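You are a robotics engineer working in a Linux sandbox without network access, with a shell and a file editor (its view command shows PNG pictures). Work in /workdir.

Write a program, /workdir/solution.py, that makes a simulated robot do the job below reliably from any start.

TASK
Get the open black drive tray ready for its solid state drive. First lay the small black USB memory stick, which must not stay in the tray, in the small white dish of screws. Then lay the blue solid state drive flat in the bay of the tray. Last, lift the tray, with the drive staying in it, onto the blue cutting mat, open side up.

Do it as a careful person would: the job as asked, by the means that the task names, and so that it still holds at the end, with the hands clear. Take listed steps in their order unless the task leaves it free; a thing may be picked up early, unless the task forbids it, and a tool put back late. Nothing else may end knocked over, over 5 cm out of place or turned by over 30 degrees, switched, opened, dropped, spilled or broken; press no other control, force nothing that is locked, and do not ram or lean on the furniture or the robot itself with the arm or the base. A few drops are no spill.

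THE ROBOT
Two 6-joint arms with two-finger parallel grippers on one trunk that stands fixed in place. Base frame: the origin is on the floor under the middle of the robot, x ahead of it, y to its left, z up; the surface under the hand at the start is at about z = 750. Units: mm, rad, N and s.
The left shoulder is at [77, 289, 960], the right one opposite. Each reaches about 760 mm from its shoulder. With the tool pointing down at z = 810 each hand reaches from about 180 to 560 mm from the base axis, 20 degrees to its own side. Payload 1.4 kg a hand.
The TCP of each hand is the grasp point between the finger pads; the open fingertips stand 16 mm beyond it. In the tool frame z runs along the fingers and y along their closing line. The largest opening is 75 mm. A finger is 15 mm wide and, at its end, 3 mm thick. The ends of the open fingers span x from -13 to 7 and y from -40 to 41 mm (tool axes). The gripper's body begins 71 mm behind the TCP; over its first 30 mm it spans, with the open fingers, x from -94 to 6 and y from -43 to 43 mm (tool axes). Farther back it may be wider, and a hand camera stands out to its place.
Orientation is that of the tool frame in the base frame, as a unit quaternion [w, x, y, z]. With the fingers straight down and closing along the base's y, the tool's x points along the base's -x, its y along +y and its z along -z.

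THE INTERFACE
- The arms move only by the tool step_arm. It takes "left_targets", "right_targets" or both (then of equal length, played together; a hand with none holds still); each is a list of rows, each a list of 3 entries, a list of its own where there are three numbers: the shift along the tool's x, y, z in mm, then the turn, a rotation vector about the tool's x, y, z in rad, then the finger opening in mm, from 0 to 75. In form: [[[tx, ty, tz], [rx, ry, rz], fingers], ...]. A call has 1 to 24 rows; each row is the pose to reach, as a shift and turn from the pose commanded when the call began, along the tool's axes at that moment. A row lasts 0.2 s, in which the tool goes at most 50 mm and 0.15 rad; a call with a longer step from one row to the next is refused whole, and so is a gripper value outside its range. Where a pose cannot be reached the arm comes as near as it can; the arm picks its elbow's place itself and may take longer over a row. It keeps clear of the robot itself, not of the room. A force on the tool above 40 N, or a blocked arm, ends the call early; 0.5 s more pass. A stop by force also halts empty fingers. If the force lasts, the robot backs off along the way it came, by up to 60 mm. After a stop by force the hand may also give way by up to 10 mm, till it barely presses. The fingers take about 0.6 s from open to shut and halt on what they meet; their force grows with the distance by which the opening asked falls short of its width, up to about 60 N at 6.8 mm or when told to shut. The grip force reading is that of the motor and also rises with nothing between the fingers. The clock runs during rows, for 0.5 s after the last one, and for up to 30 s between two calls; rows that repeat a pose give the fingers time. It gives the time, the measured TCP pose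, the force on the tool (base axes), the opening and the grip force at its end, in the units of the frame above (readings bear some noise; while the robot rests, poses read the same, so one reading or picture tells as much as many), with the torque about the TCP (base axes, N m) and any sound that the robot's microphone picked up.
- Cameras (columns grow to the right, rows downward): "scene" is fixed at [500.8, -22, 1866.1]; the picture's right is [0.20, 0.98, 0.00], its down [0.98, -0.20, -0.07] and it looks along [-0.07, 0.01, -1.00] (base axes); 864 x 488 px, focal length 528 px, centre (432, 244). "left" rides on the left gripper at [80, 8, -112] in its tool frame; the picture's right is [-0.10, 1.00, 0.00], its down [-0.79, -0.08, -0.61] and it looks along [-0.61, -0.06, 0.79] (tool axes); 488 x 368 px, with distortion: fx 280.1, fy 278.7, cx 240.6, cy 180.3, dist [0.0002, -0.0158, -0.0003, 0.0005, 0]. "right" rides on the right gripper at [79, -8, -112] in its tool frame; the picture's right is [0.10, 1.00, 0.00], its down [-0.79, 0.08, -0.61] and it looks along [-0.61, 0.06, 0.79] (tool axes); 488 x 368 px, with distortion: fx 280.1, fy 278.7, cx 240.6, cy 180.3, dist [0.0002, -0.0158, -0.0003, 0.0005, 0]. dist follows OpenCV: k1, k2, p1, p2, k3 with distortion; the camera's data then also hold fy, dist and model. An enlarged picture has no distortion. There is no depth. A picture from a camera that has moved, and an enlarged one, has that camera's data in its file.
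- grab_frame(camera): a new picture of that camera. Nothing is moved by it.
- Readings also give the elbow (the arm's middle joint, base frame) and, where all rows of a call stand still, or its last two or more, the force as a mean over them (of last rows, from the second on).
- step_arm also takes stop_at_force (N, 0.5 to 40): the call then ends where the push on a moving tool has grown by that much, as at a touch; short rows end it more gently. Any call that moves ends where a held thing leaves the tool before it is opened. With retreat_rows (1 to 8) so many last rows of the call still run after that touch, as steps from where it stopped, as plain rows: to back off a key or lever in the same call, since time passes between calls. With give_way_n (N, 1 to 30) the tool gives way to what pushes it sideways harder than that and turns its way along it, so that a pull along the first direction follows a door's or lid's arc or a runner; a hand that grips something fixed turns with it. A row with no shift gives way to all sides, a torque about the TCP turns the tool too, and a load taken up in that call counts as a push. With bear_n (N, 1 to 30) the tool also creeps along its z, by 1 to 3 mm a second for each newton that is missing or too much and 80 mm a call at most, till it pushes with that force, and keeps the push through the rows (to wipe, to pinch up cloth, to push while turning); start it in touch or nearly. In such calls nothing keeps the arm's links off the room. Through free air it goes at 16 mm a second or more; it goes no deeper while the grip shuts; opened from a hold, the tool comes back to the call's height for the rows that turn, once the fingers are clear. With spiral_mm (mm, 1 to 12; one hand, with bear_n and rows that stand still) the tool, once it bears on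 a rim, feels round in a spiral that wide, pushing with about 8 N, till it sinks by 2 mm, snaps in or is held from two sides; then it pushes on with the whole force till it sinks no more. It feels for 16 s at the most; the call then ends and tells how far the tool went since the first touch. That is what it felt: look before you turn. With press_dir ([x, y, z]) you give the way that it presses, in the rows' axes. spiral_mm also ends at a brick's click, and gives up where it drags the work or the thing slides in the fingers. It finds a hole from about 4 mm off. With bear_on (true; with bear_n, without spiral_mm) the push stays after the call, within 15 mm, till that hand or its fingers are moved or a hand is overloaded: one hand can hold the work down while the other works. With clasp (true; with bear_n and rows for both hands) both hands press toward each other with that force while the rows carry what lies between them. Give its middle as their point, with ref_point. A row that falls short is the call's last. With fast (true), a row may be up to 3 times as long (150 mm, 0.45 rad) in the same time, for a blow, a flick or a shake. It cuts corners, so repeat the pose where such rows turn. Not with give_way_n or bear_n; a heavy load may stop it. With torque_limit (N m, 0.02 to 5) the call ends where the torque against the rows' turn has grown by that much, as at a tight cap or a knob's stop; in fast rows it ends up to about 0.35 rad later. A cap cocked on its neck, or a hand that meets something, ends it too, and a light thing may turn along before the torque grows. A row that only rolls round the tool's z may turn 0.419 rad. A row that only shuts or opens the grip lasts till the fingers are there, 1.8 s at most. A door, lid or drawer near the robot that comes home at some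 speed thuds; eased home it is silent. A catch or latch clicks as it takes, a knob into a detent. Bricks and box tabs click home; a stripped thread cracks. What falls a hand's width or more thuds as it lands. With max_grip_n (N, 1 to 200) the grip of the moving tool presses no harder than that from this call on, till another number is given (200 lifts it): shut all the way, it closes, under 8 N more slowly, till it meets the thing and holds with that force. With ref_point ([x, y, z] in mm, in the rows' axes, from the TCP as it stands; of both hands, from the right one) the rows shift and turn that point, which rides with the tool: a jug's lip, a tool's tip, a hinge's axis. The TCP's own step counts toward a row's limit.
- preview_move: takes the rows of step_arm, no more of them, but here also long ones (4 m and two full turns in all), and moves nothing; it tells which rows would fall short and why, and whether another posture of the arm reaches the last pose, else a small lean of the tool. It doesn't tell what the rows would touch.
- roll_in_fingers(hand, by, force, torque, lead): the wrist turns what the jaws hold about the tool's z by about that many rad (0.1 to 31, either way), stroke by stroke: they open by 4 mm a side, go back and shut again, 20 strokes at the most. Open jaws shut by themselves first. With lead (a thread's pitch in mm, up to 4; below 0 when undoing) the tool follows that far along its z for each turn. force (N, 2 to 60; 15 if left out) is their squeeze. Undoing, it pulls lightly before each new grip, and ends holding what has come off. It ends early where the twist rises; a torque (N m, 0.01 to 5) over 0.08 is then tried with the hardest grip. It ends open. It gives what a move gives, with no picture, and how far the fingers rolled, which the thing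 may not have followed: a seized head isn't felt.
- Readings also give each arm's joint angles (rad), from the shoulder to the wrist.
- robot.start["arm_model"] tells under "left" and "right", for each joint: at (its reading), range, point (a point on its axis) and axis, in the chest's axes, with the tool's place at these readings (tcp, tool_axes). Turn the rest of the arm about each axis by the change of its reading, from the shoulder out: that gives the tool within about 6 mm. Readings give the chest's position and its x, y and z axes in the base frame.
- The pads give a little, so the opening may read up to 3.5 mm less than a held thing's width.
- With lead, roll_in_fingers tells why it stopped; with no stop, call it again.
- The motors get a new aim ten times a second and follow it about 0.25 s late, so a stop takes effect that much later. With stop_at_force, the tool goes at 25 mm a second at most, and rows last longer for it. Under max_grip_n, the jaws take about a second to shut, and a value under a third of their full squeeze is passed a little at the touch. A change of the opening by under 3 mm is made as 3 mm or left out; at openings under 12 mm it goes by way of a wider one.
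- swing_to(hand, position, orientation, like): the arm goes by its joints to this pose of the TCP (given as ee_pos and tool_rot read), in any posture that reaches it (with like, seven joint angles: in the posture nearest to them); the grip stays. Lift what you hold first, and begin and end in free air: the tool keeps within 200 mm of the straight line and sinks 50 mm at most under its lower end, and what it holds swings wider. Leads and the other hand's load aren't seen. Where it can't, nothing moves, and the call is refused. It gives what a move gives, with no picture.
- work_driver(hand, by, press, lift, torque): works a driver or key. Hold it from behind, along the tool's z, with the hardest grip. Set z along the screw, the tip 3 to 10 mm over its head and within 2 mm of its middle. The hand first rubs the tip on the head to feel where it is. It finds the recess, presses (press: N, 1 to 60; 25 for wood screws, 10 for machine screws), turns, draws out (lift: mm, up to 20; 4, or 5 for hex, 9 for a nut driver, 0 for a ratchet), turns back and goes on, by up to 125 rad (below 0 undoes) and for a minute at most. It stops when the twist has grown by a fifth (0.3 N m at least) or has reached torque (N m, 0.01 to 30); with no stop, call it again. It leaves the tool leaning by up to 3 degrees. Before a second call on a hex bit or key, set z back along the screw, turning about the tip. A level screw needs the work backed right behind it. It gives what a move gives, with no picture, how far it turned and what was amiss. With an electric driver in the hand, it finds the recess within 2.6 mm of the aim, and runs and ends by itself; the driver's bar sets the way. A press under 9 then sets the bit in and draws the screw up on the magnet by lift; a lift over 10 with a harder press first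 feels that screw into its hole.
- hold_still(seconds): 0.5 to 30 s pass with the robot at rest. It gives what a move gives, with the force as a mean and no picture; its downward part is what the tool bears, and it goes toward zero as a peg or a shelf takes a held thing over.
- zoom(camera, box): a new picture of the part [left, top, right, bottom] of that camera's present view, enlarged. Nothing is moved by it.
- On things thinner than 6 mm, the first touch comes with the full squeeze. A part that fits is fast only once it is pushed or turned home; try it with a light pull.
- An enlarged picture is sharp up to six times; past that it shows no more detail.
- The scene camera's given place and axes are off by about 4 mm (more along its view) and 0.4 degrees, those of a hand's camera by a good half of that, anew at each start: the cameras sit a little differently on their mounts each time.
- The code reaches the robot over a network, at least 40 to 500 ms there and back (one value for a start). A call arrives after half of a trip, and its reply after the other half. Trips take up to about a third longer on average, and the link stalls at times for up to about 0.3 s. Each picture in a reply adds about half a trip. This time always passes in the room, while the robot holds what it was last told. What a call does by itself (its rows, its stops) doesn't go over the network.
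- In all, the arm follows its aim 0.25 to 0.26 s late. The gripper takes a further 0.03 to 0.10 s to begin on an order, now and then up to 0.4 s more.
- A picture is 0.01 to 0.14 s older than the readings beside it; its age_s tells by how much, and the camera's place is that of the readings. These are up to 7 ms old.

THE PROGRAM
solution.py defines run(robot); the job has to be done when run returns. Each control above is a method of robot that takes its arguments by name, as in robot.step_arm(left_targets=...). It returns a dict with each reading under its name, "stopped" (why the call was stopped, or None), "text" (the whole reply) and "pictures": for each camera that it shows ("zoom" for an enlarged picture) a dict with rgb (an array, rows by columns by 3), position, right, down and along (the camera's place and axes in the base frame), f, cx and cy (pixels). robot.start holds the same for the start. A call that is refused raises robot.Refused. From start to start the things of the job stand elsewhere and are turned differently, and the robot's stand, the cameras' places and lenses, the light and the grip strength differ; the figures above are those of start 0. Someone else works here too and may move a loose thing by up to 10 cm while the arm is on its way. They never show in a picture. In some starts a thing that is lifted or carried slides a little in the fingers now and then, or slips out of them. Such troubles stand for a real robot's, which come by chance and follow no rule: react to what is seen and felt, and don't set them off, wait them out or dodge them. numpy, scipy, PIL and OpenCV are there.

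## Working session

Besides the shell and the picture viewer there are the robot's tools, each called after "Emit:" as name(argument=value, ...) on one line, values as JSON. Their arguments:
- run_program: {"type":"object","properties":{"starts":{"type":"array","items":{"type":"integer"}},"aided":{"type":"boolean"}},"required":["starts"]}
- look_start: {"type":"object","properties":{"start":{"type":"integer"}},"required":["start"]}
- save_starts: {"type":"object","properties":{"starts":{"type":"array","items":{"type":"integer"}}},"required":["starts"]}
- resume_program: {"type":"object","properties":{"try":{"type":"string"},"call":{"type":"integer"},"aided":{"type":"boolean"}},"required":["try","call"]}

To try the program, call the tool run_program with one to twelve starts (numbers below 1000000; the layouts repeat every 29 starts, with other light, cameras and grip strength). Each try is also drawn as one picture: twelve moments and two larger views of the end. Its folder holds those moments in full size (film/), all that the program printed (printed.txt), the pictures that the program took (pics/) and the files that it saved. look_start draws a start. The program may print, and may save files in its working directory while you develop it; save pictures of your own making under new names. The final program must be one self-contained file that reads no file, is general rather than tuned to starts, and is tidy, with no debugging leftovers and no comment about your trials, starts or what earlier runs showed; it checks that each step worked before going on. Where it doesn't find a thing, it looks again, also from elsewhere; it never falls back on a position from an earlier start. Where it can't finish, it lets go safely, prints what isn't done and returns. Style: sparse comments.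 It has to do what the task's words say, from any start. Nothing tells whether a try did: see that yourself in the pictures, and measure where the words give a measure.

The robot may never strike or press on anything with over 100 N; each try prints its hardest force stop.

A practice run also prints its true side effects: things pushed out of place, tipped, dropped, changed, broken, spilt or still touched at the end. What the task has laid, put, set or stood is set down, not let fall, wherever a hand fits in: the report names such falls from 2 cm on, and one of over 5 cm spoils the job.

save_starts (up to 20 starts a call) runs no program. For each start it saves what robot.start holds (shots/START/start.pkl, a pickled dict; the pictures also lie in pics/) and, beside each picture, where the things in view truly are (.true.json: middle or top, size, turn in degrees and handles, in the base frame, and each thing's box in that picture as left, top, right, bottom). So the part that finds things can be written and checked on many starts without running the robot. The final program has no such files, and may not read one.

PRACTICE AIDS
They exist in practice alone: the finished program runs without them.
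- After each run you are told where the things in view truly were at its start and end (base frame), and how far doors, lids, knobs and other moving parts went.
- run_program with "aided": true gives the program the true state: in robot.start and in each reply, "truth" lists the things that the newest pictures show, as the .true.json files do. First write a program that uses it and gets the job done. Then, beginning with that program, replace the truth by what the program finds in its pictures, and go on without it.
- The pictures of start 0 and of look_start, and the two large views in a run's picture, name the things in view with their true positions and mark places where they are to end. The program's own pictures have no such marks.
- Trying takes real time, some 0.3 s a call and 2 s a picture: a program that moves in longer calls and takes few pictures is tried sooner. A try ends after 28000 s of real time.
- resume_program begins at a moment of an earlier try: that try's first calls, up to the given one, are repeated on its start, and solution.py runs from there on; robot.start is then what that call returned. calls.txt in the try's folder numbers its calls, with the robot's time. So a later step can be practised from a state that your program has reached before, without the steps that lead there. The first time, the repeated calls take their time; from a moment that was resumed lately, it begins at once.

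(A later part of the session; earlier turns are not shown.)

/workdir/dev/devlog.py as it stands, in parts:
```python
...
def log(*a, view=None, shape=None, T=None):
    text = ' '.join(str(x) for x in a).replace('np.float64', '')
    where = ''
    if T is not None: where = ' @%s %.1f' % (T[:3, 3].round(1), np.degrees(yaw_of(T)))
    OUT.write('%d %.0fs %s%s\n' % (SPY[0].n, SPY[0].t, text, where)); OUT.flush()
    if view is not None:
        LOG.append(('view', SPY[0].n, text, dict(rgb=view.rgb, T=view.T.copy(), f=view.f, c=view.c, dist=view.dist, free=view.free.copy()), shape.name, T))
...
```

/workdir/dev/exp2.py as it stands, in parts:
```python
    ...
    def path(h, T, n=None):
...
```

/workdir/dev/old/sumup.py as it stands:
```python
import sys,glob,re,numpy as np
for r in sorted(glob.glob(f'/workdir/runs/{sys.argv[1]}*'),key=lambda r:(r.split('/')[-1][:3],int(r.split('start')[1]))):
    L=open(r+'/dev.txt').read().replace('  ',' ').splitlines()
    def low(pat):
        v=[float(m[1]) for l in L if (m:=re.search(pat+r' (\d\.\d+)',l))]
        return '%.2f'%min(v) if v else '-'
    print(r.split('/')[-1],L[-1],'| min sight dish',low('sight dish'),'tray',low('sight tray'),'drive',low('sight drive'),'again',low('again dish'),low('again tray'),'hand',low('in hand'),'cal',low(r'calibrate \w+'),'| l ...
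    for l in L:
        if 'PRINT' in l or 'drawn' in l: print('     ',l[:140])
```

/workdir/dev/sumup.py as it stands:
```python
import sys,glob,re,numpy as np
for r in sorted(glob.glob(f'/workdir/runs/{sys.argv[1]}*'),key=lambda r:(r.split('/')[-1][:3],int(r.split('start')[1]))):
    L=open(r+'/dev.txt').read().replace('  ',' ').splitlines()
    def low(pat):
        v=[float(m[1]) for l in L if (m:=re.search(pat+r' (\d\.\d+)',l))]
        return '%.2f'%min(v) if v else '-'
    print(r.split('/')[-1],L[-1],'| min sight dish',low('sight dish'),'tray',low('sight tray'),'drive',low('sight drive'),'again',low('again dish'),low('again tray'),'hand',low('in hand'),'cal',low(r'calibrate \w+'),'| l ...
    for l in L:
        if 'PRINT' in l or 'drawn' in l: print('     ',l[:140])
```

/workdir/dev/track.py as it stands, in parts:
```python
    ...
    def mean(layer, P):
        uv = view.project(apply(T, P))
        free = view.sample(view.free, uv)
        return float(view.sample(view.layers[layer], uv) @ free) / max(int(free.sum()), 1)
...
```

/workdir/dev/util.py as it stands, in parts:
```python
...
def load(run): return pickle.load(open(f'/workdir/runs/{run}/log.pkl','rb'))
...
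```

View /workdir/dev/a.png

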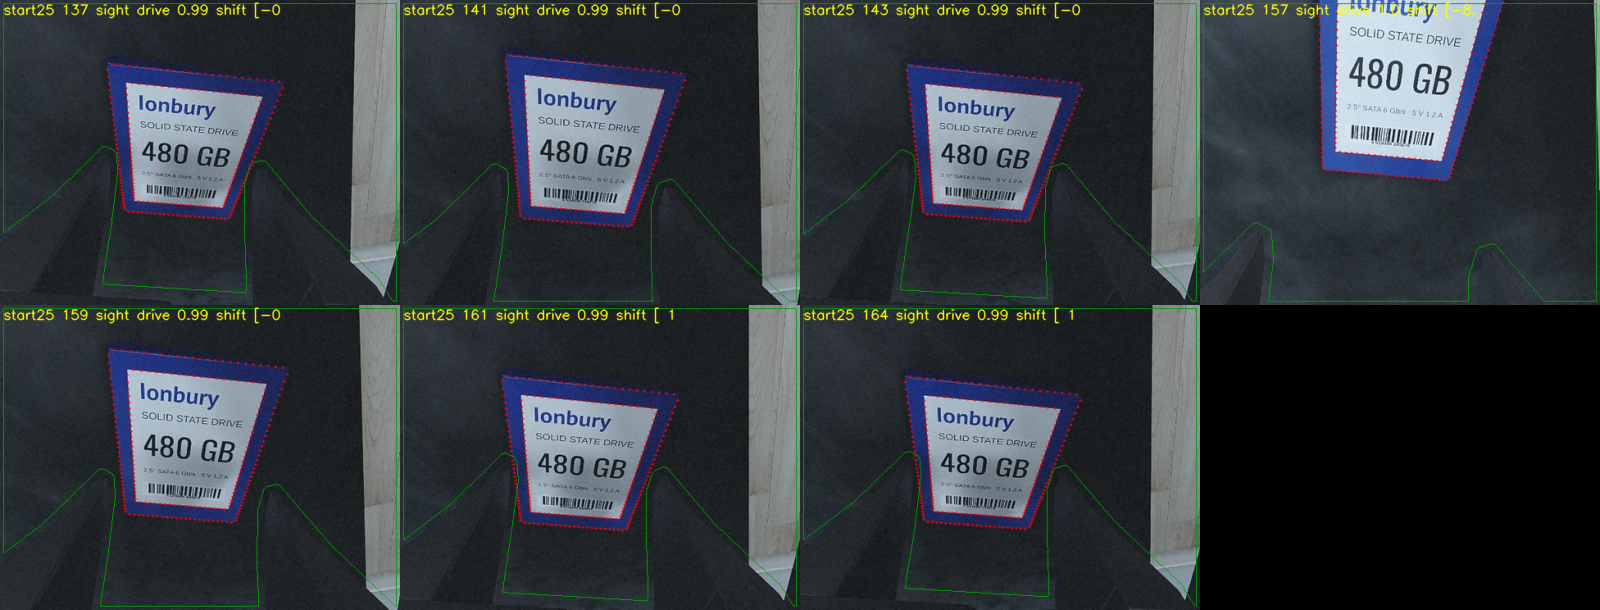

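Emit:
run_program(starts=[145,146,147,148,149,150,151,153,154,155,156,157], aided=true)

```text
start 145: the program ran to its end; ended at 239 s after 146 calls; force stops 0; side effects: none; picture: runs/022_start145/film.png
truly, at the start (base frame, mm): usb stick middle [388.0, 21.0, 759.0], turned -129.0 degrees; white screw dish top [304.0, -323.0, 751.0], turned -174.0 degrees; solid state drive middle [303.0, 321.0, 753.0], turned -89.0 degrees; black enclosure tray bay top [385.0, 24.0, 755.0], turned 141.0 degrees; enclosure tray middle [372.0, 34.0, 766.0], turned 141.0 degrees; blue cutting mat top [650.0, -50.0, 753.0], turned -90.0 degrees; drive screw middle [330.0, -312.0, 754.0], turned -65.0 degrees; drive screw middle [309.0, -314.0, 755.0], turned -136.0 degrees; drive screw middle [331.0, -329.0, 755.0], turned -147.0 degrees; screw dish middle [304.0, -323.0, 756.0], turned -174.0 degrees; drive screw middle [310.0, -327.0, 754.0], turned 28.0 degrees; black enclosure power switch middle [293.0, 87.0, 767.0], turned to -12.0 degrees (shut -12.0, open 12.0); screwdriver middle [574.0, -398.0, 757.0], turned -153.0 degrees; cutting mat middle [649.0, -49.0, 751.0], turned -90.0 degrees; square usb plug middle [546.0, -531.0, 756.0], turned 160.0 degrees
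truly, at the end (base frame, mm): usb stick middle [301.0, -323.0, 762.0], turned -176.0 degrees; white screw dish top [304.0, -323.0, 751.0], turned -174.0 degrees; solid state drive middle [598.0, -146.0, 761.0], turned -90.0 degrees; black enclosure tray bay top [597.0, -146.0, 758.0], turned 90.0 degrees; enclosure tray middle [597.0, -129.0, 769.0], turned 90.0 degrees; blue cutting mat top [650.0, -50.0, 753.0], turned -90.0 degrees; screw dish middle [304.0, -323.0, 756.0], turned -174.0 degrees; hard drive middle [525.0, 570.0, 763.0], turned -95.0 degrees; square usb plug middle [546.0, -531.0, 756.0], turned 160.0 degrees; screwdriver middle [574.0, -398.0, 757.0], turned -153.0 degrees; hard drive middle [535.0, 375.0, 763.0], turned -86.0 degrees; plastic backing card middle [520.0, 735.0, 750.0], turned 0.0 degrees
truly, parts that move: black enclosure power switch turns from -12 (shut) to 12 (open) degrees: -12 at the start, -12 to -12 on the way, -12 at the end; grey enclosure power switch turns from -12 (shut) to 12 (open) degrees: -12 at the start, -12 to -12 on the way, -12 at the end; screw box lid turns from 0 (shut) to 150 (open) degrees: -0 at the start, -0 to -0 on the way, -0 at the end
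the right arm stopped short: stopped in row 12 (right hand): the held thing left the tool; the commanded pose is now the measured one

start 146: the program ran to its end; ended at 213 s after 131 calls; force stops 0; side effects: none; picture: runs/022_start146/film.png
truly, at the start (base frame, mm): usb stick middle [264.0, 64.0, 759.0], turned -177.0 degrees; white screw dish top [342.0, -90.0, 751.0], turned 144.0 degrees; solid state drive middle [381.0, 328.0, 753.0], turned -178.0 degrees; black enclosure tray bay top [264.0, 68.0, 755.0], turned 93.0 degrees; enclosure tray middle [263.0, 84.0, 766.0], turned 93.0 degrees; blue cutting mat top [650.0, 0.0, 753.0], turned -90.0 degrees; drive screw middle [325.0, -69.0, 754.0], turned -79.0 degrees; drive screw middle [318.0, -82.0, 755.0], turned -128.0 degrees; drive screw middle [335.0, -78.0, 754.0], turned 39.0 degrees; drive screw middle [330.0, -93.0, 754.0], turned -3.0 degrees; drive screw middle [352.0, -87.0, 755.0], turned -178.0 degrees; screw dish middle [342.0, -90.0, 756.0], turned 144.0 degrees; drive screw middle [344.0, -98.0, 754.0], turned -14.0 degrees; drive screw middle [369.0, -99.0, 754.0], turned -107.0 degrees; drive screw middle [358.0, -113.0, 755.0], turned 171.0 degrees; black enclosure power switch middle [251.0, 178.0, 767.0], turned to -12.0 degrees (shut -12.0, open 12.0)
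truly, at the end (base frame, mm): usb stick middle [340.0, -89.0, 762.0], turned 140.0 degrees; white screw dish top [342.0, -90.0, 751.0], turned 144.0 degrees; solid state drive middle [652.0, 131.0, 761.0], turned -180.0 degrees; black enclosure tray bay top [653.0, 131.0, 758.0], turned 180.0 degrees; enclosure tray middle [637.0, 131.0, 769.0], turned 180.0 degrees; blue cutting mat top [650.0, 0.0, 753.0], turned -90.0 degrees; hard drive middle [535.0, 425.0, 763.0], turned -86.0 degrees; hard drive middle [525.0, 620.0, 763.0], turned -95.0 degrees; square usb plug middle [546.0, -481.0, 756.0], turned 160.0 degrees; screwdriver middle [574.0, -348.0, 757.0], turned -153.0 degrees
truly, parts that move: black enclosure power switch turns from -12 (shut) to 12 (open) degrees: -12 at the start, -12 to -12 on the way, -12 at the end; screw box lid turns from 0 (shut) to 150 (open) degrees: -0 at the start, -0 to -0 on the way, -0 at the end
the left arm stopped short: stopped in row 6 (left hand): the held thing left the tool; the commanded pose is now the measured one

start 147: the program ran to its end; ended at 217 s after 126 calls; force stops 0; side effects: none; picture: runs/022_start147/film.png
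truly, at the start (base frame, mm): usb stick middle [408.0, 51.0, 759.0], turned 11.0 degrees; white screw dish top [480.0, -195.0, 751.0], turned 168.0 degrees; solid state drive middle [370.0, 234.0, 753.0], turned -31.0 degrees; black enclosure tray bay top [409.0, 47.0, 755.0], turned -79.0 degrees; enclosure tray middle [412.0, 31.0, 766.0], turned -79.0 degrees; blue cutting mat top [700.0, -100.0, 753.0], turned -90.0 degrees; drive screw middle [470.0, -203.0, 754.0], turned 21.0 degrees; screw dish middle [480.0, -195.0, 756.0], turned 168.0 degrees; drive screw middle [488.0, -188.0, 755.0], turned -154.0 degrees; drive screw middle [485.0, -201.0, 754.0], turned 10.0 degrees; drive screw middle [504.0, -209.0, 755.0], turned -165.0 degrees; hard drive middle [585.0, 325.0, 763.0], turned -86.0 degrees; cutting mat middle [699.0, -99.0, 751.0], turned -90.0 degrees
truly, at the end (base frame, mm): usb stick middle [482.0, -196.0, 762.0], turned -13.0 degrees; white screw dish top [480.0, -195.0, 751.0], turned 168.0 degrees; solid state drive middle [687.0, -168.0, 761.0], turned -179.0 degrees; black enclosure tray bay top [690.0, -166.0, 758.0], turned -179.0 degrees; enclosure tray middle [674.0, -167.0, 769.0], turned -179.0 degrees; blue cutting mat top [700.0, -100.0, 753.0], turned -90.0 degrees; hard drive middle [575.0, 520.0, 763.0], turned -95.0 degrees; screwdriver middle [624.0, -448.0, 757.0], turned -153.0 degrees; square usb plug middle [596.0, -581.0, 756.0], turned 160.0 degrees; drive screw middle [470.0, -203.0, 754.0], turned 21.0 degrees
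truly, parts that move: black enclosure power switch turns from -12 (shut) to 12 (open) degrees: -12 at the start, -12 to -12 on the way, -12 at the end; screw box lid turns from 0 (shut) to 150 (open) degrees: -0 at the start, -0 to -0 on the way, -0 at the end

start 148: the program ran to its end; ended at 282 s after 178 calls; force stops 0; side effects: none; picture: runs/022_start148/film.png
truly, at the start (base frame, mm): usb stick middle [431.0, 59.0, 759.0], turned -8.0 degrees; white screw dish top [275.0, -235.0, 751.0], turned -20.0 degrees; solid state drive middle [317.0, 294.0, 753.0], turned -108.0 degrees; black enclosure tray bay top [430.0, 55.0, 755.0], turned -98.0 degrees; enclosure tray middle [428.0, 39.0, 766.0], turned -98.0 degrees; blue cutting mat top [650.0, 0.0, 753.0], turned -90.0 degrees; black enclosure power switch middle [422.0, -56.0, 767.0], turned to -12.0 degrees (shut -12.0, open 12.0); drive screw middle [286.0, -229.0, 754.0], turned -167.0 degrees; drive screw middle [271.0, -228.0, 754.0], turned -178.0 degrees; drive screw middle [300.0, -236.0, 755.0], turned 68.0 degrees; screw dish middle [275.0, -235.0, 756.0], turned -20.0 degrees; drive screw middle [266.0, -241.0, 755.0], turned 18.0 degrees; drive screw middle [285.0, -245.0, 754.0], turned -125.0 degrees; drive screw middle [297.0, -250.0, 754.0], turned 116.0 degrees; hard drive middle [535.0, 425.0, 763.0], turned -86.0 degrees; screwdriver middle [574.0, -348.0, 757.0], turned -153.0 degrees
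truly, at the end (base frame, mm): usb stick middle [273.0, -235.0, 762.0], turned -55.0 degrees; white screw dish top [275.0, -235.0, 751.0], turned -20.0 degrees; solid state drive middle [591.0, 100.0, 761.0], turned -88.0 degrees; black enclosure tray bay top [594.0, 101.0, 758.0], turned -90.0 degrees; enclosure tray middle [594.0, 85.0, 769.0], turned -90.0 degrees; blue cutting mat top [650.0, 0.0, 753.0], turned -90.0 degrees; screw dish middle [275.0, -235.0, 756.0], turned -20.0 degrees; hard drive middle [535.0, 425.0, 763.0], turned -86.0 degrees; hard drive middle [525.0, 620.0, 763.0], turned -95.0 degrees; square usb plug middle [546.0, -481.0, 756.0], turned 160.0 degrees; screwdriver middle [574.0, -348.0, 757.0], turned -153.0 degrees
truly, parts that move: black enclosure power switch turns from -12 (shut) to 12 (open) degrees: -12 at the start, -12 to -12 on the way, -12 at the end; screw box lid turns from 0 (shut) to 150 (open) degrees: -0 at the start, -0 to -0 on the way, -0 at the end
the left arm stopped short: stopped in row 7 (left hand): the held thing left the tool; the commanded pose is now the measured one
the left arm stopped short: stopped in row 6 (left hand): the held thing left the tool; the commanded pose is now the measured one

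start 149: the program ran to its end; ended at 225 s after 119 calls; force stops 0; side effects: none; picture: runs/022_start149/film.png
truly, at the start (base frame, mm): usb stick middle [285.0, -69.0, 759.0], turned 142.0 degrees; white screw dish top [366.0, -305.0, 751.0], turned -79.0 degrees; solid state drive middle [292.0, 202.0, 753.0], turned -51.0 degrees; black enclosure tray bay top [287.0, -66.0, 755.0], turned 52.0 degrees; enclosure tray middle [297.0, -53.0, 766.0], turned 52.0 degrees; blue cutting mat top [650.0, -100.0, 753.0], turned -90.0 degrees; drive screw middle [369.0, -278.0, 755.0], turned -52.0 degrees; drive screw middle [352.0, -281.0, 754.0], turned 30.0 degrees; drive screw middle [370.0, -298.0, 754.0], turned 123.0 degrees; drive screw middle [357.0, -301.0, 755.0], turned -41.0 degrees; screw dish middle [366.0, -305.0, 756.0], turned -79.0 degrees; drive screw middle [377.0, -311.0, 754.0], turned 134.0 degrees; drive screw middle [362.0, -319.0, 754.0], turned 176.0 degrees; drive screw middle [378.0, -328.0, 755.0], turned 9.0 degrees; drive screw middle [365.0, -332.0, 754.0], turned 58.0 degrees; cutting mat middle [649.0, -99.0, 751.0], turned -90.0 degrees
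truly, at the end (base frame, mm): usb stick middle [366.0, -303.0, 762.0], turned 102.0 degrees; white screw dish top [366.0, -305.0, 751.0], turned -79.0 degrees; solid state drive middle [601.0, -175.0, 761.0], turned 90.0 degrees; black enclosure tray bay top [602.0, -174.0, 758.0], turned -90.0 degrees; enclosure tray middle [602.0, -190.0, 769.0], turned -90.0 degrees; blue cutting mat top [650.0, -100.0, 753.0], turned -90.0 degrees; screw dish middle [366.0, -305.0, 756.0], turned -79.0 degrees; hard drive middle [525.0, 520.0, 763.0], turned -95.0 degrees; square usb plug middle [546.0, -581.0, 756.0], turned 160.0 degrees; screwdriver middle [574.0, -448.0, 757.0], turned -153.0 degrees; plastic backing card middle [520.0, 685.0, 750.0], turned 0.0 degrees; hard drive middle [535.0, 325.0, 763.0], turned -86.0 degrees
truly, parts that move: grey enclosure power switch turns from -12 (shut) to 12 (open) degrees: -12 at the start, -12 to -12 on the way, -12 at the end; black enclosure power switch turns from -12 (shut) to 12 (open) degrees: -12 at the start, -12 to -12 on the way, -12 at the end

start 150: the program ran to its end; ended at 226 s after 138 calls; force stops 0; side effects: none; picture: runs/022_start150/film.png
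truly, at the start (base frame, mm): usb stick middle [320.0, -24.0, 759.0], turned -35.0 degrees; white screw dish top [284.0, -288.0, 751.0], turned 59.0 degrees; solid state drive middle [225.0, 139.0, 753.0], turned 111.0 degrees; black enclosure tray bay top [318.0, -27.0, 755.0], turned -125.0 degrees; enclosure tray middle [309.0, -40.0, 766.0], turned -125.0 degrees; blue cutting mat top [650.0, -50.0, 753.0], turned -90.0 degrees; screw dish middle [284.0, -288.0, 756.0], turned 59.0 degrees; screwdriver middle [574.0, -398.0, 757.0], turned -153.0 degrees; square usb plug middle [546.0, -531.0, 756.0], turned 160.0 degrees; cutting mat middle [649.0, -49.0, 751.0], turned -90.0 degrees
truly, at the end (base frame, mm): usb stick middle [284.0, -288.0, 762.0], turned 58.0 degrees; white screw dish top [284.0, -288.0, 751.0], turned 59.0 degrees; solid state drive middle [602.0, -149.0, 761.0], turned -89.0 degrees; black enclosure tray bay top [603.0, -149.0, 758.0], turned 91.0 degrees; enclosure tray middle [603.0, -133.0, 769.0], turned 91.0 degrees; blue cutting mat top [650.0, -50.0, 753.0], turned -90.0 degrees; screw dish middle [284.0, -288.0, 756.0], turned 59.0 degrees; hard drive middle [525.0, 570.0, 763.0], turned -95.0 degrees; square usb plug middle [546.0, -531.0, 756.0], turned 160.0 degrees; hard drive middle [535.0, 375.0, 763.0], turned -86.0 degrees; screwdriver middle [574.0, -398.0, 757.0], turned -153.0 degrees; plastic backing card middle [520.0, 735.0, 750.0], turned 0.0 degrees
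truly, parts that move: black enclosure power switch turns from -12 (shut) to 12 (open) degrees: -12 at the start, -12 to -12 on the way, -12 at the end; screw box lid turns from 0 (shut) to 150 (open) degrees: -0 at the start, -0 to -0 on the way, -0 at the end

start 151: the program ran to its end; ended at 213 s after 134 calls; force stops 0; side effects: none; picture: runs/022_start151/film.png
truly, at the start (base frame, mm): usb stick middle [288.0, -10.0, 759.0], turned 106.0 degrees; white screw dish top [338.0, -349.0, 751.0], turned 10.0 degrees; solid state drive middle [347.0, 326.0, 753.0], turned 51.0 degrees; black enclosure tray bay top [291.0, -8.0, 755.0], turned 16.0 degrees; enclosure tray middle [307.0, -4.0, 766.0], turned 16.0 degrees; blue cutting mat top [650.0, -50.0, 753.0], turned -90.0 degrees; drive screw middle [344.0, -338.0, 754.0], turned -137.0 degrees; drive screw middle [310.0, -345.0, 755.0], turned 37.0 degrees; drive screw middle [361.0, -337.0, 755.0], turned 98.0 degrees; drive screw middle [331.0, -345.0, 754.0], turned -148.0 degrees; screw dish middle [338.0, -349.0, 756.0], turned 10.0 degrees; drive screw middle [352.0, -353.0, 754.0], turned -95.0 degrees; drive screw middle [333.0, -358.0, 755.0], turned 48.0 degrees; drive screw middle [365.0, -351.0, 754.0], turned 147.0 degrees; drive screw middle [313.0, -362.0, 754.0], turned 119.0 degrees; hard drive middle [535.0, 375.0, 763.0], turned -86.0 degrees
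truly, at the end (base frame, mm): usb stick middle [338.0, -348.0, 762.0], turned 8.0 degrees; white screw dish top [338.0, -349.0, 751.0], turned 10.0 degrees; solid state drive middle [595.0, -124.0, 761.0], turned -90.0 degrees; black enclosure tray bay top [593.0, -124.0, 758.0], turned -90.0 degrees; enclosure tray middle [593.0, -140.0, 769.0], turned -90.0 degrees; blue cutting mat top [650.0, -50.0, 753.0], turned -90.0 degrees; drive screw middle [333.0, -358.0, 755.0], turned 48.0 degrees; screw dish middle [338.0, -349.0, 756.0], turned 10.0 degrees; drive screw middle [365.0, -351.0, 754.0], turned 147.0 degrees; hard drive middle [535.0, 375.0, 763.0], turned -86.0 degrees; square usb plug middle [546.0, -531.0, 756.0], turned 160.0 degrees; screwdriver middle [574.0, -398.0, 757.0], turned -153.0 degrees
truly, parts that move: black enclosure power switch turns from -12 (shut) to 12 (open) degrees: -12 at the start, -12 to -12 on the way, -12 at the end
the drive has been moved

start 153: the program ran to its end; ended at 208 s after 125 calls; force stops 0; side effects: none; picture: runs/022_start153/film.png
truly, at the start (base frame, mm): usb stick middle [389.0, 44.0, 759.0], turned 90.0 degrees; white screw dish top [366.0, -159.0, 751.0], turned 43.0 degrees; solid state drive middle [482.0, 228.0, 753.0], turned -75.0 degrees; black enclosure tray bay top [393.0, 44.0, 755.0], turned 0.0 degrees; enclosure tray middle [409.0, 44.0, 766.0], turned 0.0 degrees; blue cutting mat top [700.0, -50.0, 753.0], turned -90.0 degrees; screw dish middle [366.0, -159.0, 756.0], turned 43.0 degrees; hard drive middle [585.0, 375.0, 763.0], turned -86.0 degrees
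truly, at the end (base frame, mm): usb stick middle [366.0, -159.0, 762.0], turned 41.0 degrees; white screw dish top [366.0, -159.0, 751.0], turned 43.0 degrees; solid state drive middle [639.0, -188.0, 761.0], turned 1.0 degrees; black enclosure tray bay top [655.0, -188.0, 758.0], turned 0.0 degrees; enclosure tray middle [672.0, -188.0, 769.0], turned 0.0 degrees; blue cutting mat top [700.0, -50.0, 753.0], turned -90.0 degrees; hard drive middle [575.0, 570.0, 763.0], turned -95.0 degrees; square usb plug middle [596.0, -531.0, 756.0], turned 160.0 degrees; hard drive middle [585.0, 375.0, 763.0], turned -86.0 degrees; screw dish middle [366.0, -159.0, 756.0], turned 43.0 degrees; screwdriver middle [624.0, -398.0, 757.0], turned -153.0 degrees
truly, parts that move: black enclosure power switch turns from -12 (shut) to 12 (open) degrees: -12 at the start, -12 to -12 on the way, -12 at the end; grey enclosure power switch turns from -12 (shut) to 12 (open) degrees: -12 at the start, -12 to -12 on the way, -12 at the end; screw box lid turns from 0 (shut) to 150 (open) degrees: -0 at the start, -0 to -0 on the way, -0 at the end

start 154: the program ran to its end; ended at 175 s after 116 calls; force stops 0; side effects: none; picture: runs/022_start154/film.png
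truly, at the start (base frame, mm): usb stick middle [377.0, -47.0, 759.0], turned -55.0 degrees; white screw dish top [265.0, -219.0, 751.0], turned -17.0 degrees; solid state drive middle [326.0, 329.0, 753.0], turned -85.0 degrees; black enclosure tray bay top [374.0, -49.0, 755.0], turned -145.0 degrees; enclosure tray middle [361.0, -58.0, 766.0], turned -145.0 degrees; blue cutting mat top [650.0, -50.0, 753.0], turned -90.0 degrees; black enclosure power switch middle [288.0, -119.0, 767.0], turned to -12.0 degrees (shut -12.0, open 12.0); drive screw middle [290.0, -219.0, 755.0], turned 71.0 degrees; drive screw middle [261.0, -213.0, 754.0], turned -175.0 degrees; drive screw middle [242.0, -203.0, 755.0], turned 10.0 degrees; screw dish middle [265.0, -219.0, 756.0], turned -17.0 degrees; drive screw middle [275.0, -229.0, 754.0], turned -122.0 degrees; drive screw middle [288.0, -233.0, 754.0], turned 120.0 degrees; drive screw middle [257.0, -225.0, 755.0], turned 21.0 degrees; drive screw middle [237.0, -219.0, 754.0], turned 92.0 degrees; screwdriver middle [574.0, -398.0, 757.0], turned -153.0 degrees
truly, at the end (base frame, mm): usb stick middle [265.0, -217.0, 762.0], turned -16.0 degrees; white screw dish top [265.0, -219.0, 751.0], turned -17.0 degrees; solid state drive middle [588.0, -136.0, 761.0], turned 91.0 degrees; black enclosure tray bay top [589.0, -135.0, 758.0], turned 91.0 degrees; enclosure tray middle [589.0, -119.0, 769.0], turned 91.0 degrees; blue cutting mat top [650.0, -50.0, 753.0], turned -90.0 degrees; drive screw middle [275.0, -229.0, 754.0], turned -122.0 degrees; drive screw middle [257.0, -225.0, 755.0], turned 21.0 degrees; drive screw middle [237.0, -219.0, 754.0], turned 92.0 degrees; screw dish middle [265.0, -219.0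, 756.0], turned -17.0 degrees; drive screw middle [290.0, -219.0, 755.0], turned 71.0 degrees; drive screw middle [261.0, -213.0, 754.0], turned -175.0 degrees; drive screw middle [242.0, -203.0, 755.0], turned 10.0 degrees; hard drive middle [525.0, 570.0, 763.0], turned -95.0 degrees; square usb plug middle [546.0, -531.0, 756.0], turned 160.0 degrees; hard drive middle [535.0, 375.0, 763.0], turned -86.0 degrees
truly, parts that move: black enclosure power switch turns from -12 (shut) to 12 (open) degrees: -12 at the start, -12 to -12 on the way, -12 at the end

start 155: the program ran to its end; ended at 166 s after 115 calls; force stops 0; side effects: none; picture: runs/022_start155/film.png
truly, at the start (base frame, mm): usb stick middle [305.0, -40.0, 759.0], turned 64.0 degrees; white screw dish top [275.0, -337.0, 751.0], turned -147.0 degrees; solid state drive middle [383.0, 165.0, 753.0], turned -19.0 degrees; black enclosure tray bay top [308.0, -42.0, 755.0], turned -26.0 degrees; enclosure tray middle [323.0, -49.0, 766.0], turned -26.0 degrees; blue cutting mat top [600.0, -50.0, 753.0], turned -90.0 degrees; drive screw middle [293.0, -315.0, 754.0], turned -38.0 degrees; drive screw middle [302.0, -330.0, 755.0], turned -120.0 degrees; screw dish middle [275.0, -337.0, 756.0], turned -147.0 degrees; screwdriver middle [524.0, -398.0, 757.0], turned -153.0 degrees; cutting mat middle [599.0, -49.0, 751.0], turned -90.0 degrees; square usb plug middle [496.0, -531.0, 756.0], turned 160.0 degrees; hard drive middle [485.0, 375.0, 763.0], turned -86.0 degrees
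truly, at the end (base frame, mm): usb stick middle [272.0, -337.0, 762.0], turned 33.0 degrees; white screw dish top [275.0, -337.0, 751.0], turned -147.0 degrees; solid state drive middle [565.0, -72.0, 761.0], turned -75.0 degrees; black enclosure tray bay top [564.0, -70.0, 758.0], turned -75.0 degrees; enclosure tray middle [568.0, -86.0, 769.0], turned -75.0 degrees; blue cutting mat top [600.0, -50.0, 753.0], turned -90.0 degrees; screw dish middle [275.0, -337.0, 756.0], turned -147.0 degrees; hard drive middle [475.0, 570.0, 763.0], turned -95.0 degrees; square usb plug middle [496.0, -531.0, 756.0], turned 160.0 degrees; hard drive middle [485.0, 375.0, 763.0], turned -86.0 degrees; screwdriver middle [524.0, -398.0, 757.0], turned -153.0 degrees; plastic backing card middle [470.0, 735.0, 750.0], turned 0.0 degrees; screw box lid middle [608.0, -615.0, 769.0], turned to -0.0 degrees (shut 0.0, open 150.0)
truly, parts that move: screw box lid turns from 0 (shut) to 150 (open) degrees: -0 at the start, -0 to -0 on the way, -0 at the end

start 156: the program ran to its end; ended at 241 s after 143 calls; force stops 0; side effects: none; picture: runs/022_start156/film.png
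truly, at the start (base frame, mm): usb stick middle [350.0, 33.0, 759.0], turned -156.0 degrees; white screw dish top [337.0, -138.0, 751.0], turned 92.0 degrees; solid state drive middle [433.0, 278.0, 753.0], turned 8.0 degrees; black enclosure tray bay top [349.0, 36.0, 755.0], turned 114.0 degrees; enclosure tray middle [342.0, 51.0, 766.0], turned 114.0 degrees; blue cutting mat top [700.0, 0.0, 753.0], turned -90.0 degrees; drive screw middle [329.0, -114.0, 755.0], turned -179.0 degrees; drive screw middle [342.0, -112.0, 754.0], turned -131.0 degrees; drive screw middle [327.0, -131.0, 754.0], turned -55.0 degrees; drive screw middle [343.0, -125.0, 754.0], turned -13.0 degrees; screw dish middle [337.0, -138.0, 756.0], turned 92.0 degrees; drive screw middle [332.0, -144.0, 754.0], turned -65.0 degrees; drive screw middle [345.0, -144.0, 755.0], turned 130.0 degrees; drive screw middle [329.0, -165.0, 755.0], turned 120.0 degrees; drive screw middle [347.0, -164.0, 754.0], turned -159.0 degrees; black enclosure power switch middle [297.0, 134.0, 767.0], turned to -12.0 degrees (shut -12.0, open 12.0)
truly, at the end (base frame, mm): usb stick middle [338.0, -140.0, 761.0], turned -98.0 degrees; white screw dish top [337.0, -138.0, 751.0], turned 92.0 degrees; solid state drive middle [623.0, -126.0, 761.0], turned -88.0 degrees; black enclosure tray bay top [618.0, -126.0, 758.0], turned 90.0 degrees; enclosure tray middle [618.0, -110.0, 769.0], turned 90.0 degrees; blue cutting mat top [700.0, 0.0, 753.0], turned -90.0 degrees; square usb plug middle [596.0, -481.0, 756.0], turned 160.0 degrees; hard drive middle [575.0, 620.0, 763.0], turned -95.0 degrees; hard drive middle [585.0, 425.0, 763.0], turned -86.0 degrees; screw dish middle [337.0, -138.0, 756.0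], turned 92.0 degrees; drive screw middle [342.0, -125.0, 754.0], turned -12.0 degrees; screwdriver middle [624.0, -348.0, 757.0], turned -153.0 degrees
truly, parts that move: black enclosure power switch turns from -12 (shut) to 12 (open) degrees: -12 at the start, -12 to -12 on the way, -12 at the end; screw box lid turns from 0 (shut) to 150 (open) degrees: -0 at the start, -0 to -0 on the way, -0 at the end
the right arm stopped short: stopped in row 6 (right hand): the held thing left the tool; the commanded pose is now the measured one

start 157: the program ran to its end; ended at 164 s after 119 calls; force stops 0; side effects: none; picture: runs/022_start157/film.png
truly, at the start (base frame, mm): usb stick middle [337.0, 77.0, 759.0], turned -75.0 degrees; white screw dish top [268.0, -162.0, 751.0], turned 92.0 degrees; solid state drive middle [275.0, 280.0, 753.0], turned 48.0 degrees; black enclosure tray bay top [334.0, 76.0, 755.0], turned -165.0 degrees; enclosure tray middle [318.0, 72.0, 766.0], turned -165.0 degrees; blue cutting mat top [650.0, 0.0, 753.0], turned -90.0 degrees; drive screw middle [273.0, -136.0, 754.0], turned -131.0 degrees; drive screw middle [260.0, -138.0, 755.0], turned -179.0 degrees; black enclosure power switch middle [229.0, 40.0, 767.0], turned to -12.0 degrees (shut -12.0, open 12.0); drive screw middle [274.0, -149.0, 754.0], turned -13.0 degrees; screw dish middle [268.0, -162.0, 756.0], turned 92.0 degrees; drive screw middle [276.0, -168.0, 755.0], turned 130.0 degrees; drive screw middle [263.0, -168.0, 754.0], turned -65.0 degrees; drive screw middle [260.0, -189.0, 755.0], turned 120.0 degrees; drive screw middle [278.0, -188.0, 754.0], turned -159.0 degrees; hard drive middle [535.0, 425.0, 763.0],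 turned -86.0 degrees
truly, at the end (base frame, mm): usb stick middle [267.0, -166.0, 762.0], turned -88.0 degrees; white screw dish top [268.0, -162.0, 751.0], turned 92.0 degrees; solid state drive middle [615.0, 104.0, 761.0], turned 89.0 degrees; black enclosure tray bay top [615.0, 105.0, 758.0], turned -90.0 degrees; enclosure tray middle [615.0, 88.0, 769.0], turned -90.0 degrees; blue cutting mat top [650.0, 0.0, 753.0], turned -90.0 degrees; hard drive middle [535.0, 425.0, 763.0], turned -86.0 degrees; hard drive middle [525.0, 620.0, 763.0], turned -95.0 degrees; square usb plug middle [546.0, -481.0, 756.0], turned 160.0 degrees; screw dish middle [268.0, -162.0, 756.0], turned 92.0 degrees; screwdriver middle [574.0, -348.0, 757.0], turned -153.0 degrees
truly, parts that move: black enclosure power switch turns from -12 (shut) to 12 (open) degrees: -12 at the start, -12 to -12 on the way, -12 at the end; grey enclosure power switch turns from -12 (shut) to 12 (open) degrees: -12 at the start, -12 to -12 on the way, -12 at the end
```

```bash
cd /workdir/dev; python3 sumup.py 022 | cut -c1-190; grep -v -E "drift|area (dish|tray)|stick" ../runs/022_start153/dev.txt | tail -28 | cut -c1-140
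```

```text
022_start145 146 234s cpu 21 | min sight dish 0.90 tray 0.79 drive 0.94 again 0.91 0.74 hand 0.72 cal 0.86 | lowers 9 hovers 7 plans 4 sweeps 0
      110 175s PRINT the right arm stopped short: stopped in row 12 (right hand): the held thing left the tool; the commanded pose is now the meas
022_start146 131 209s cpu 20 | min sight dish 0.93 tray 0.79 drive 0.99 again 0.85 0.75 hand 0.72 cal 0.86 | lowers 9 hovers 6 plans 4 sweeps 0
      97 149s PRINT the left arm stopped short: stopped in row 6 (left hand): the held thing left the tool; the commanded pose is now the measured
022_start147 126 209s cpu 21 | min sight dish 0.83 tray 0.80 drive 0.99 again 0.79 0.79 hand 0.66 cal 0.86 | lowers 8 hovers 6 plans 3 sweeps 0
022_start148 178 278s cpu 29 | min sight dish 0.94 tray 0.71 drive 0.94 again 0.83 0.76 hand 0.73 cal 0.87 | lowers 10 hovers 9 plans 6 sweeps 0
      116 178s PRINT the left arm stopped short: stopped in row 7 (left hand): the held thing left the tool; the commanded pose is now the measure
      138 216s PRINT the left arm stopped short: stopped in row 6 (left hand): the held thing left the tool; the commanded pose is now the measure
022_start149 119 220s cpu 17 | min sight dish 0.90 tray 0.76 drive 0.97 again 0.87 0.84 hand 0.68 cal 0.85 | lowers 8 hovers 5 plans 3 sweeps 0
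022_start150 138 222s cpu 19 | min sight dish 0.94 tray 0.81 drive 0.93 again 0.87 0.75 hand 0.71 cal 0.86 | lowers 9 hovers 6 plans 10 sweeps 0
      70 114s drawn [207. 155.7 768.9] [-1.  4.2 3.6]
022_start151 134 210s cpu 21 | min sight dish 0.92 tray 0.87 drive 0.14 again 0.88 0.77 hand 0.70 cal 0.86 | lowers 8 hovers 6 plans 4 sweeps 0
      62 96s PRINT the drive has been moved
022_start153 125 203s cpu 22 | min sight dish 0.85 tray 0.36 drive 0.95 again 0.89 0.58 hand 0.74 cal 0.84 | lowers 8 hovers 5 plans 4 sweeps 0
022_start154 116 171s cpu 17 | min sight dish 0.91 tray 0.88 drive 0.99 again 0.90 0.76 hand 0.70 cal 0.85 | lowers 8 hovers 5 plans 3 sweeps 0
022_start155 115 162s cpu 16 | min sight dish 0.91 tray 0.83 drive 0.99 again 0.91 0.76 hand 0.59 cal 0.86 | lowers 8 hovers 5 plans 3 sweeps 0
022_start156 143 235s cpu 28 | min sight dish 0.86 tray 0.81 drive 0.98 again 0.92 0.77 hand 0.74 cal 0.84 | lowers 9 hovers 6 plans 4 sweeps 0
      102 165s PRINT the right arm stopped short: stopped in row 6 (right hand): the held thing left the tool; the commanded pose is now the measu
022_start157 119 160s cpu 18 | min sight dish 0.84 tray 0.76 drive 0.98 again 0.90 0.73 hand 0.77 cal 0.86 | lowers 8 hovers 6 plans 3 sweeps 0
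76 126s again tray 0.58 shift [-0.9  1.4 -0.8] @[358.6  31.6 750.8] -178.0
78 128s again tray 0.6 shift [ 2.2  3.  -3.3] @[360.8  34.6 747.5] -177.9
80 132s lower [0.8 0.8 1.4]
80 132s gap 69.1
81 132s in hand 0.99 [ 0. -0. -0.] [-0.  -0.1 -0. ] @[378.2  34.3 770.1] 2.1
82 132s again tray 0.58 shift [-6.6  0.2  0.6] @[354.2  34.8 748. ] -177.9
84 135s lower [2.1 0.7 3.4]
85 137s touch 9.80094762822614 5.6 [373.3  33.9 776.6]
86 138s gap 69.1
95 150s close tray 0.78 @[417.4  47.4 743.3] -0.4
96 150s beside drive tray 0.95 [-33.2   0.6   5.4] @[384.2  48.3 748.6] -0.2
97 150s resting drive 0.97 [-33.2   0.6   5.4] tilt [ 0. -0.] @[384.2  48.3 748.6] -0.2
99 150s plan tray right 2.73 pitch 37 on [  2.4 -52.   18.5] at [410.  -5. 781.] 0 to [ 683. -188.  753.] 0 ease 0.98
102 167s sight tray 0.86 shift [-8.5 -0.1  1. ] tilt [-0.5 -0.3] @[408.9  47.3 751. ] 0.1
104 170s sight tray 0.83 shift [ 0.4  0.5 -0.6] tilt [ 0.2 -0. ] @[408.   47.1 750.2] 0.3
104 170s miss 28 [ 0.4 -1.  -1.6] z 750.2
105 172s lower [-0.7  0.8  0.4]
106 174s gap 1.1
107 176s gap 1.1
108 176s in hand 0.76 [ 2.4 -0.2  0.2] [-0.3 -0.2 -0. ] @[401.4  37.5 770.6] 0.5
111 186s gap 1.1
112 186s in hand 0.78 [-0.2 -0.   0. ] [-0.1  0.   0. ] @[ 671.7 -190.7  781.8] 0.7
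113 188s lower [-2.7 -0.1 -0.9]
114 190s touch 9 5.9 [ 665.8 -240.1  788.4]
115 190s gap 1.1
123 203s beside drive tray 0.94 [-33.3   0.3   5.3] @[ 647.  -185.   750.4] 0.4
124 203s resting drive 0.96 [-33.3   0.3   5.4] tilt [0. 0.] @[ 647.  -185.   750.5] 0.4
125 203s cpu 22
```

```bash
cd /workdir/dev; grep -v -E "drift|area (dish|tray)" ../runs/022_start153/dev.txt | awk '$1>=45 && $1<=76' | cut -c1-140; python3 show.py 022_start153 'tray' 50-82
```

```text
46 72s beside stick dish 0.85 [-0.4  0.2  5. ] @[ 379.4 -153.   763. ] 40.7
46 72s beside stick tray 0.57 [-94.1  37.3   5. ] @[323.9  85.4 748.4] 90.3
47 72s resting stick 0.53 [-93.   36.8   5. ] tilt [-0. -0.] @[325.   84.8 748.4] 89.8
47 72s beside drive tray 0.04 [-68.5   4.1   5. ] @[349.2  51.9 748.4] -90.3
48 72s area drive [390   0] 0.03 @[ 373.1 -154.8  765.1] -137.1
49 72s area drive [390 330] 0.99 @[493.6 229.5 757.4] -75.2
50 72s close drive 0.98 @[492.2 230.6 751.8] -75.2
50 72s plan drive left 0.75 pitch 0 on [0. 0. 1.] at [492. 231. 767.] -75 to [401.  48. 755.] 0 ease 1.0
54 86s calibrate left 0.84 [-2.   0.5 -0.7] @[-2.   0.5 -0.7] -0.0
56 89s sight tray 0.36 shift [  8.8 -14.3   2.3] tilt [-2.8  1.7] @[426.5  33.2 752.3] 1.8
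57 89s sight tray 0.78 shift [-55.2 -15.5   0.2] tilt [-1.9 -0.7] @[362.5  31.9 750.2] -178.1
59 96s sight drive 0.99 shift [-7.5 -5.5  2. ] tilt [-1.6  1.4] @[484.8 225.2 752. ] -72.7
59 96s plan drive left 1.03 pitch 0 on [0. 0. 1.] at [482. 228. 769.] -73 to [375.  31. 757.] 2 ease 1.0
61 101s sight tray 0.74 shift [-1.8  3.5  0.2] tilt [ 1.2 -2. ] @[357.2  34.1 751.9] -178.2
63 106s sight drive 0.99 shift [ 3.9 -2.2  0. ] tilt [-2.1  1.1] @[485.4 225.9 752.2] -72.8
65 108s sight drive 0.99 shift [-0.2 -0.8 -1.2] tilt [-0.1  0.3] @[481.  227.4 750.9] -72.7
65 108s miss 25 [-0.8 -0.3 -2.5] z 750.9
68 112s sight drive 0.95 shift [0.3 0.4 0.8] tilt [-0.   0.1] @[481.3 228.  751.7] -72.7
68 112s miss 9 [-0.1  0.4  0.8] z 751.7
69 113s lower [ 0.5  0.7 -0.6]
70 115s gap 69.4
71 118s gap 69.4
72 118s in hand 0.98 [ 0.6  0.  -0.7] [-0.1  0.1 -0.1] @[479.6 227.5 792.9] -72.8
74 126s gap 69.1
75 126s in hand 0.99 [ 0.1  0.  -3.3] [ 0.2 -1.8  0.2] @[376.3  29.8 791.6] 1.9
76 126s again tray 0.58 shift [-0.9  1.4 -0.8] @[358.6  31.6 750.8] -178.0
6
```

View /workdir/dev/a.png

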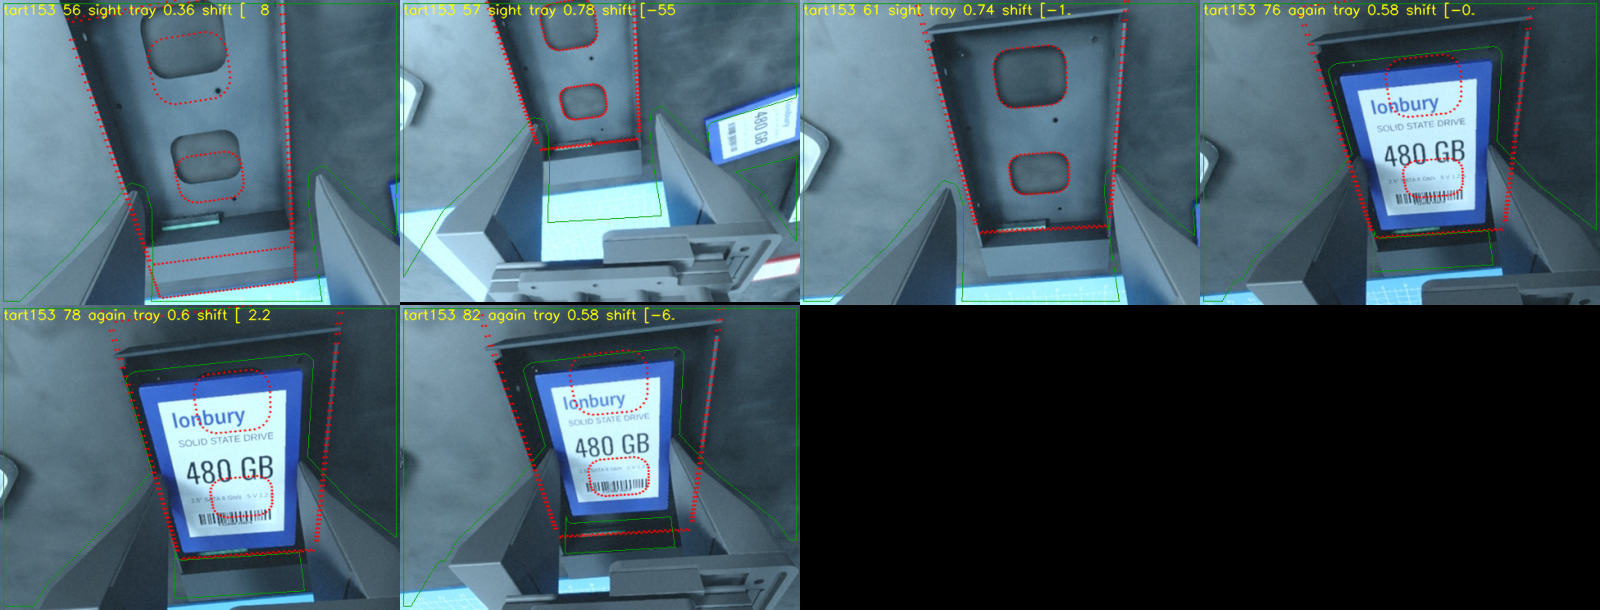

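```bash
cd /workdir/dev; ls ../shots | wc -l; ls ../runs/022_start153/pics | head -5; ls ../runs/022_start153/pics | wc -l; cat > t29.py <<'E'
import sys; sys.path.insert(0,'/workdir/dev')
from util import *
def cast(rgb):
    x=cv2.blur(rgb,(5,5)).astype(float)[::3,::3].reshape(-1,3); g=x.mean(1); x=x[(g>35)&(x.max(1)<235)]
    return np.median(np.log(x[:,[0,2]]+1)-np.log(x[:,[1]]+1),0), np.median(g)
for run in sorted(glob.glob('/workdir/runs/022_*')):
    L=pickle.load(open(run+'/log.pkl','rb')); calls={e[1]:e for e in L if e[0]=='call'}
    by={}
    for e in L:
        if e[0]=='view':
            cam=calls[e[1]][3].get('camera')
            if cam: by.setdefault(cam,[]).append(cast(e[3]['rgb'])[0])
    print(run[-3:],' '.join('%s med %s lo %s hi %s |'%(c[0],(100*np.median(v,0)).round().astype(int),(100*np.percentile(v,10,0)).round().astype(int),(100*np.percentile(v,90,0)).round().astype(int)) for c,v in sorted(by.items())))
E
python3 t29.py
```

```text
32
000_left.json
000_left.png
000_right.json
000_right.png
000_scene.json
122
145 l med [-2  0] lo [-4  0] hi [-1  0] | r med [-4  3] lo [-9 -2] hi [-1  5] | s med [-6  4] lo [-8  1] hi [-5  6] |
146 l med [ 0 -7] lo [-4 -9] hi [ 2 -4] | r med [-4 -3] lo [-8 -6] hi [-2  0] | s med [-5 -4] lo [-32  -7] hi [-4  8] |
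147 l med [-6  2] lo [-7  2] hi [-6  2] | r med [-12   8] lo [-16   5] hi [-9 10] | s med [-5  4] lo [-7  3] hi [-4  5] |
148 l med [-6  2] lo [-9 -1] hi [-4  4] | r med [-12   8] lo [-14   0] hi [-5  9] | s med [-15   9] lo [-19   4] hi [-11  12] |
149 l med [-5  1] lo [-5  0] hi [-4  3] | r med [-4 -2] lo [-8 -5] hi [-2  0] | s med [-7  4] lo [-32   1] hi [-6 15] |
150 l med [-1 -1] lo [-2 -2] hi [1 0] | r med [ 0 -3] lo [-3 -5] hi [2 0] | s med [ 2 -3] lo [-8 -4] hi [4 3] |
151 l med [-9  3] lo [-12   3] hi [-8  4] | r med [-11   5] lo [-15   3] hi [-9  8] | s med [-10   6] lo [-13   2] hi [-8  7] |
153 l med [-33  16] lo [-36  15] hi [-33  17] | r med [-15   5] lo [-17   2] hi [-12   8] | s med [-11   4] lo [-13   2] hi [-10   7] |
154 l med [-9 11] lo [-11  10] hi [-8 12] | r med [-9  8] lo [-12   5] hi [-6  9] | s med [-4  5] lo [-5  3] hi [-3  6] |
155 l med [-13   5] lo [-15   4] hi [-11   7] | r med [-17  10] lo [-20   6] hi [-14  12] | s med [-12   9] lo [-44   4] hi [-9 18] |
156 l med [-3  0] lo [-4  0] hi [-2  1] | r med [-2  0] lo [-7 -2] hi [0 3] | s med [-4  0] lo [-7  0] hi [-4  1] |
157 l med [ 0 -2] lo [-2 -2] hi [ 0 -1] | r med [-3 -3] lo [-5 -5] hi [0 0] | s med [ 3 -5] lo [ 2 -6] hi [ 5 -4] |
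```

```bash
cd /workdir/dev; cat > t30.py <<'E'
import glob,re,numpy as np
for f in sorted(glob.glob('/workdir/runs/0*/dev.txt')):
    last={}
    for l in open(f):
        m=re.match(r'(\d+) \d+s (sight|close|area|again) (\w+) (?:\[.*?\] )?([\d.]+).*@\[(.*)\] (\S+)',l)
        if not m: continue
        n,kind,name,sc,p,y=m.groups(); p=np.array(p.split(),float); sc=float(sc); y=float(y)
        if sc<0.6: continue
        if kind=='sight' and name in last:
            d=np.linalg.norm((p-last[name][0])[:2])
            if d>32: print(f.split('/')[3],n,name,sc,'moved',round(d),'turn',round((y-last[name][1]+180)%360-180))
        last[name]=(p,y)
E
python3 t30.py | awk '{print}' | tail -42
cat > t31.py <<'E'
import sys; sys.path.insert(0,'/workdir/dev')
from util import *
def cast(rgb,dark):
    x=cv2.blur(rgb,(5,5)).astype(float)[::3,::3].reshape(-1,3); g=x.mean(1); x=x[(g>25)&(g<dark)]
    return (100*np.median(np.log(x[:,[0,2]]+1)-np.log(x[:,[1]]+1),0)).round().astype(int), round(len(x)/len(g),2)
for run in sorted(glob.glob('/workdir/runs/022_*')):
    print(run[-3:],*[cast(cv2.imread(f'{run}/pics/000_{c}.png')[...,::-1].copy(),130) for c in('left','right','scene')])
E
python3 t31.py | sed 's/array//g'
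```

```text
009_start1 94 drive 0.99 moved 62 turn 7
009_start5 124 tray 0.61 moved 49 turn 0
009_start6 71 drive 0.98 moved 90 turn -3
012_start17 154 tray 0.79 moved 424 turn -50
012_start17 161 tray 0.86 moved 32 turn 0
012_start18 57 drive 0.99 moved 55 turn -2
013_start19 63 drive 0.98 moved 52 turn -5
013_start20 58 drive 0.99 moved 89 turn 3
013_start25 59 drive 0.98 moved 83 turn 4
014_start23 16 tray 0.93 moved 33 turn 6
016_start30 114 drive 0.96 moved 98 turn 0
018_start123 66 drive 0.99 moved 35 turn 2
018_start94 98 drive 0.99 moved 40 turn 3
019_start25 49 stick 0.88 moved 73 turn 1
019_start66 90 drive 0.98 moved 53 turn 2
022_start151 57 tray 0.89 moved 36 turn 1
022_start151 62 drive 0.99 moved 95 turn -3
022_start153 57 tray 0.78 moved 57 turn -178
145 (([-3,  0]), 0.75) (([-2,  0]), 0.84) (([-6,  3]), 0.5)
146 (([ 0, -8]), 0.82) (([-4, -4]), 0.84) (([-4, -6]), 0.57)
147 (([-8,  3]), 0.71) (([-12,   7]), 0.59) (([-5,  4]), 0.56)
148 (([-7,  3]), 0.81) (([-8,  5]), 0.85) (([-12,   6]), 0.71)
149 (([-7,  2]), 0.69) (([-4, -3]), 0.76) (([-7,  4]), 0.51)
150 (([-1, -2]), 0.82) (([ 2, -3]), 0.83) (([ 4, -4]), 0.75)
151 (([-11,   4]), 0.64) (([-11,   6]), 0.72) (([-11,   5]), 0.53)
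153 (([-35,  16]), 0.65) (([-14,   5]), 0.57) (([-11,   6]), 0.48)
154 (([-8,  9]), 0.76) (([-9,  7]), 0.57) (([-4,  6]), 0.6)
155 (([-13,   6]), 0.82) (([-14,   8]), 0.82) (([-8,  3]), 0.74)
156 (([-5,  2]), 0.72) (([-3,  0]), 0.72) (([-5,  1]), 0.55)
157 (([-2, -1]), 0.78) (([-1, -3]), 0.76) (([ 4, -5]), 0.51)
```

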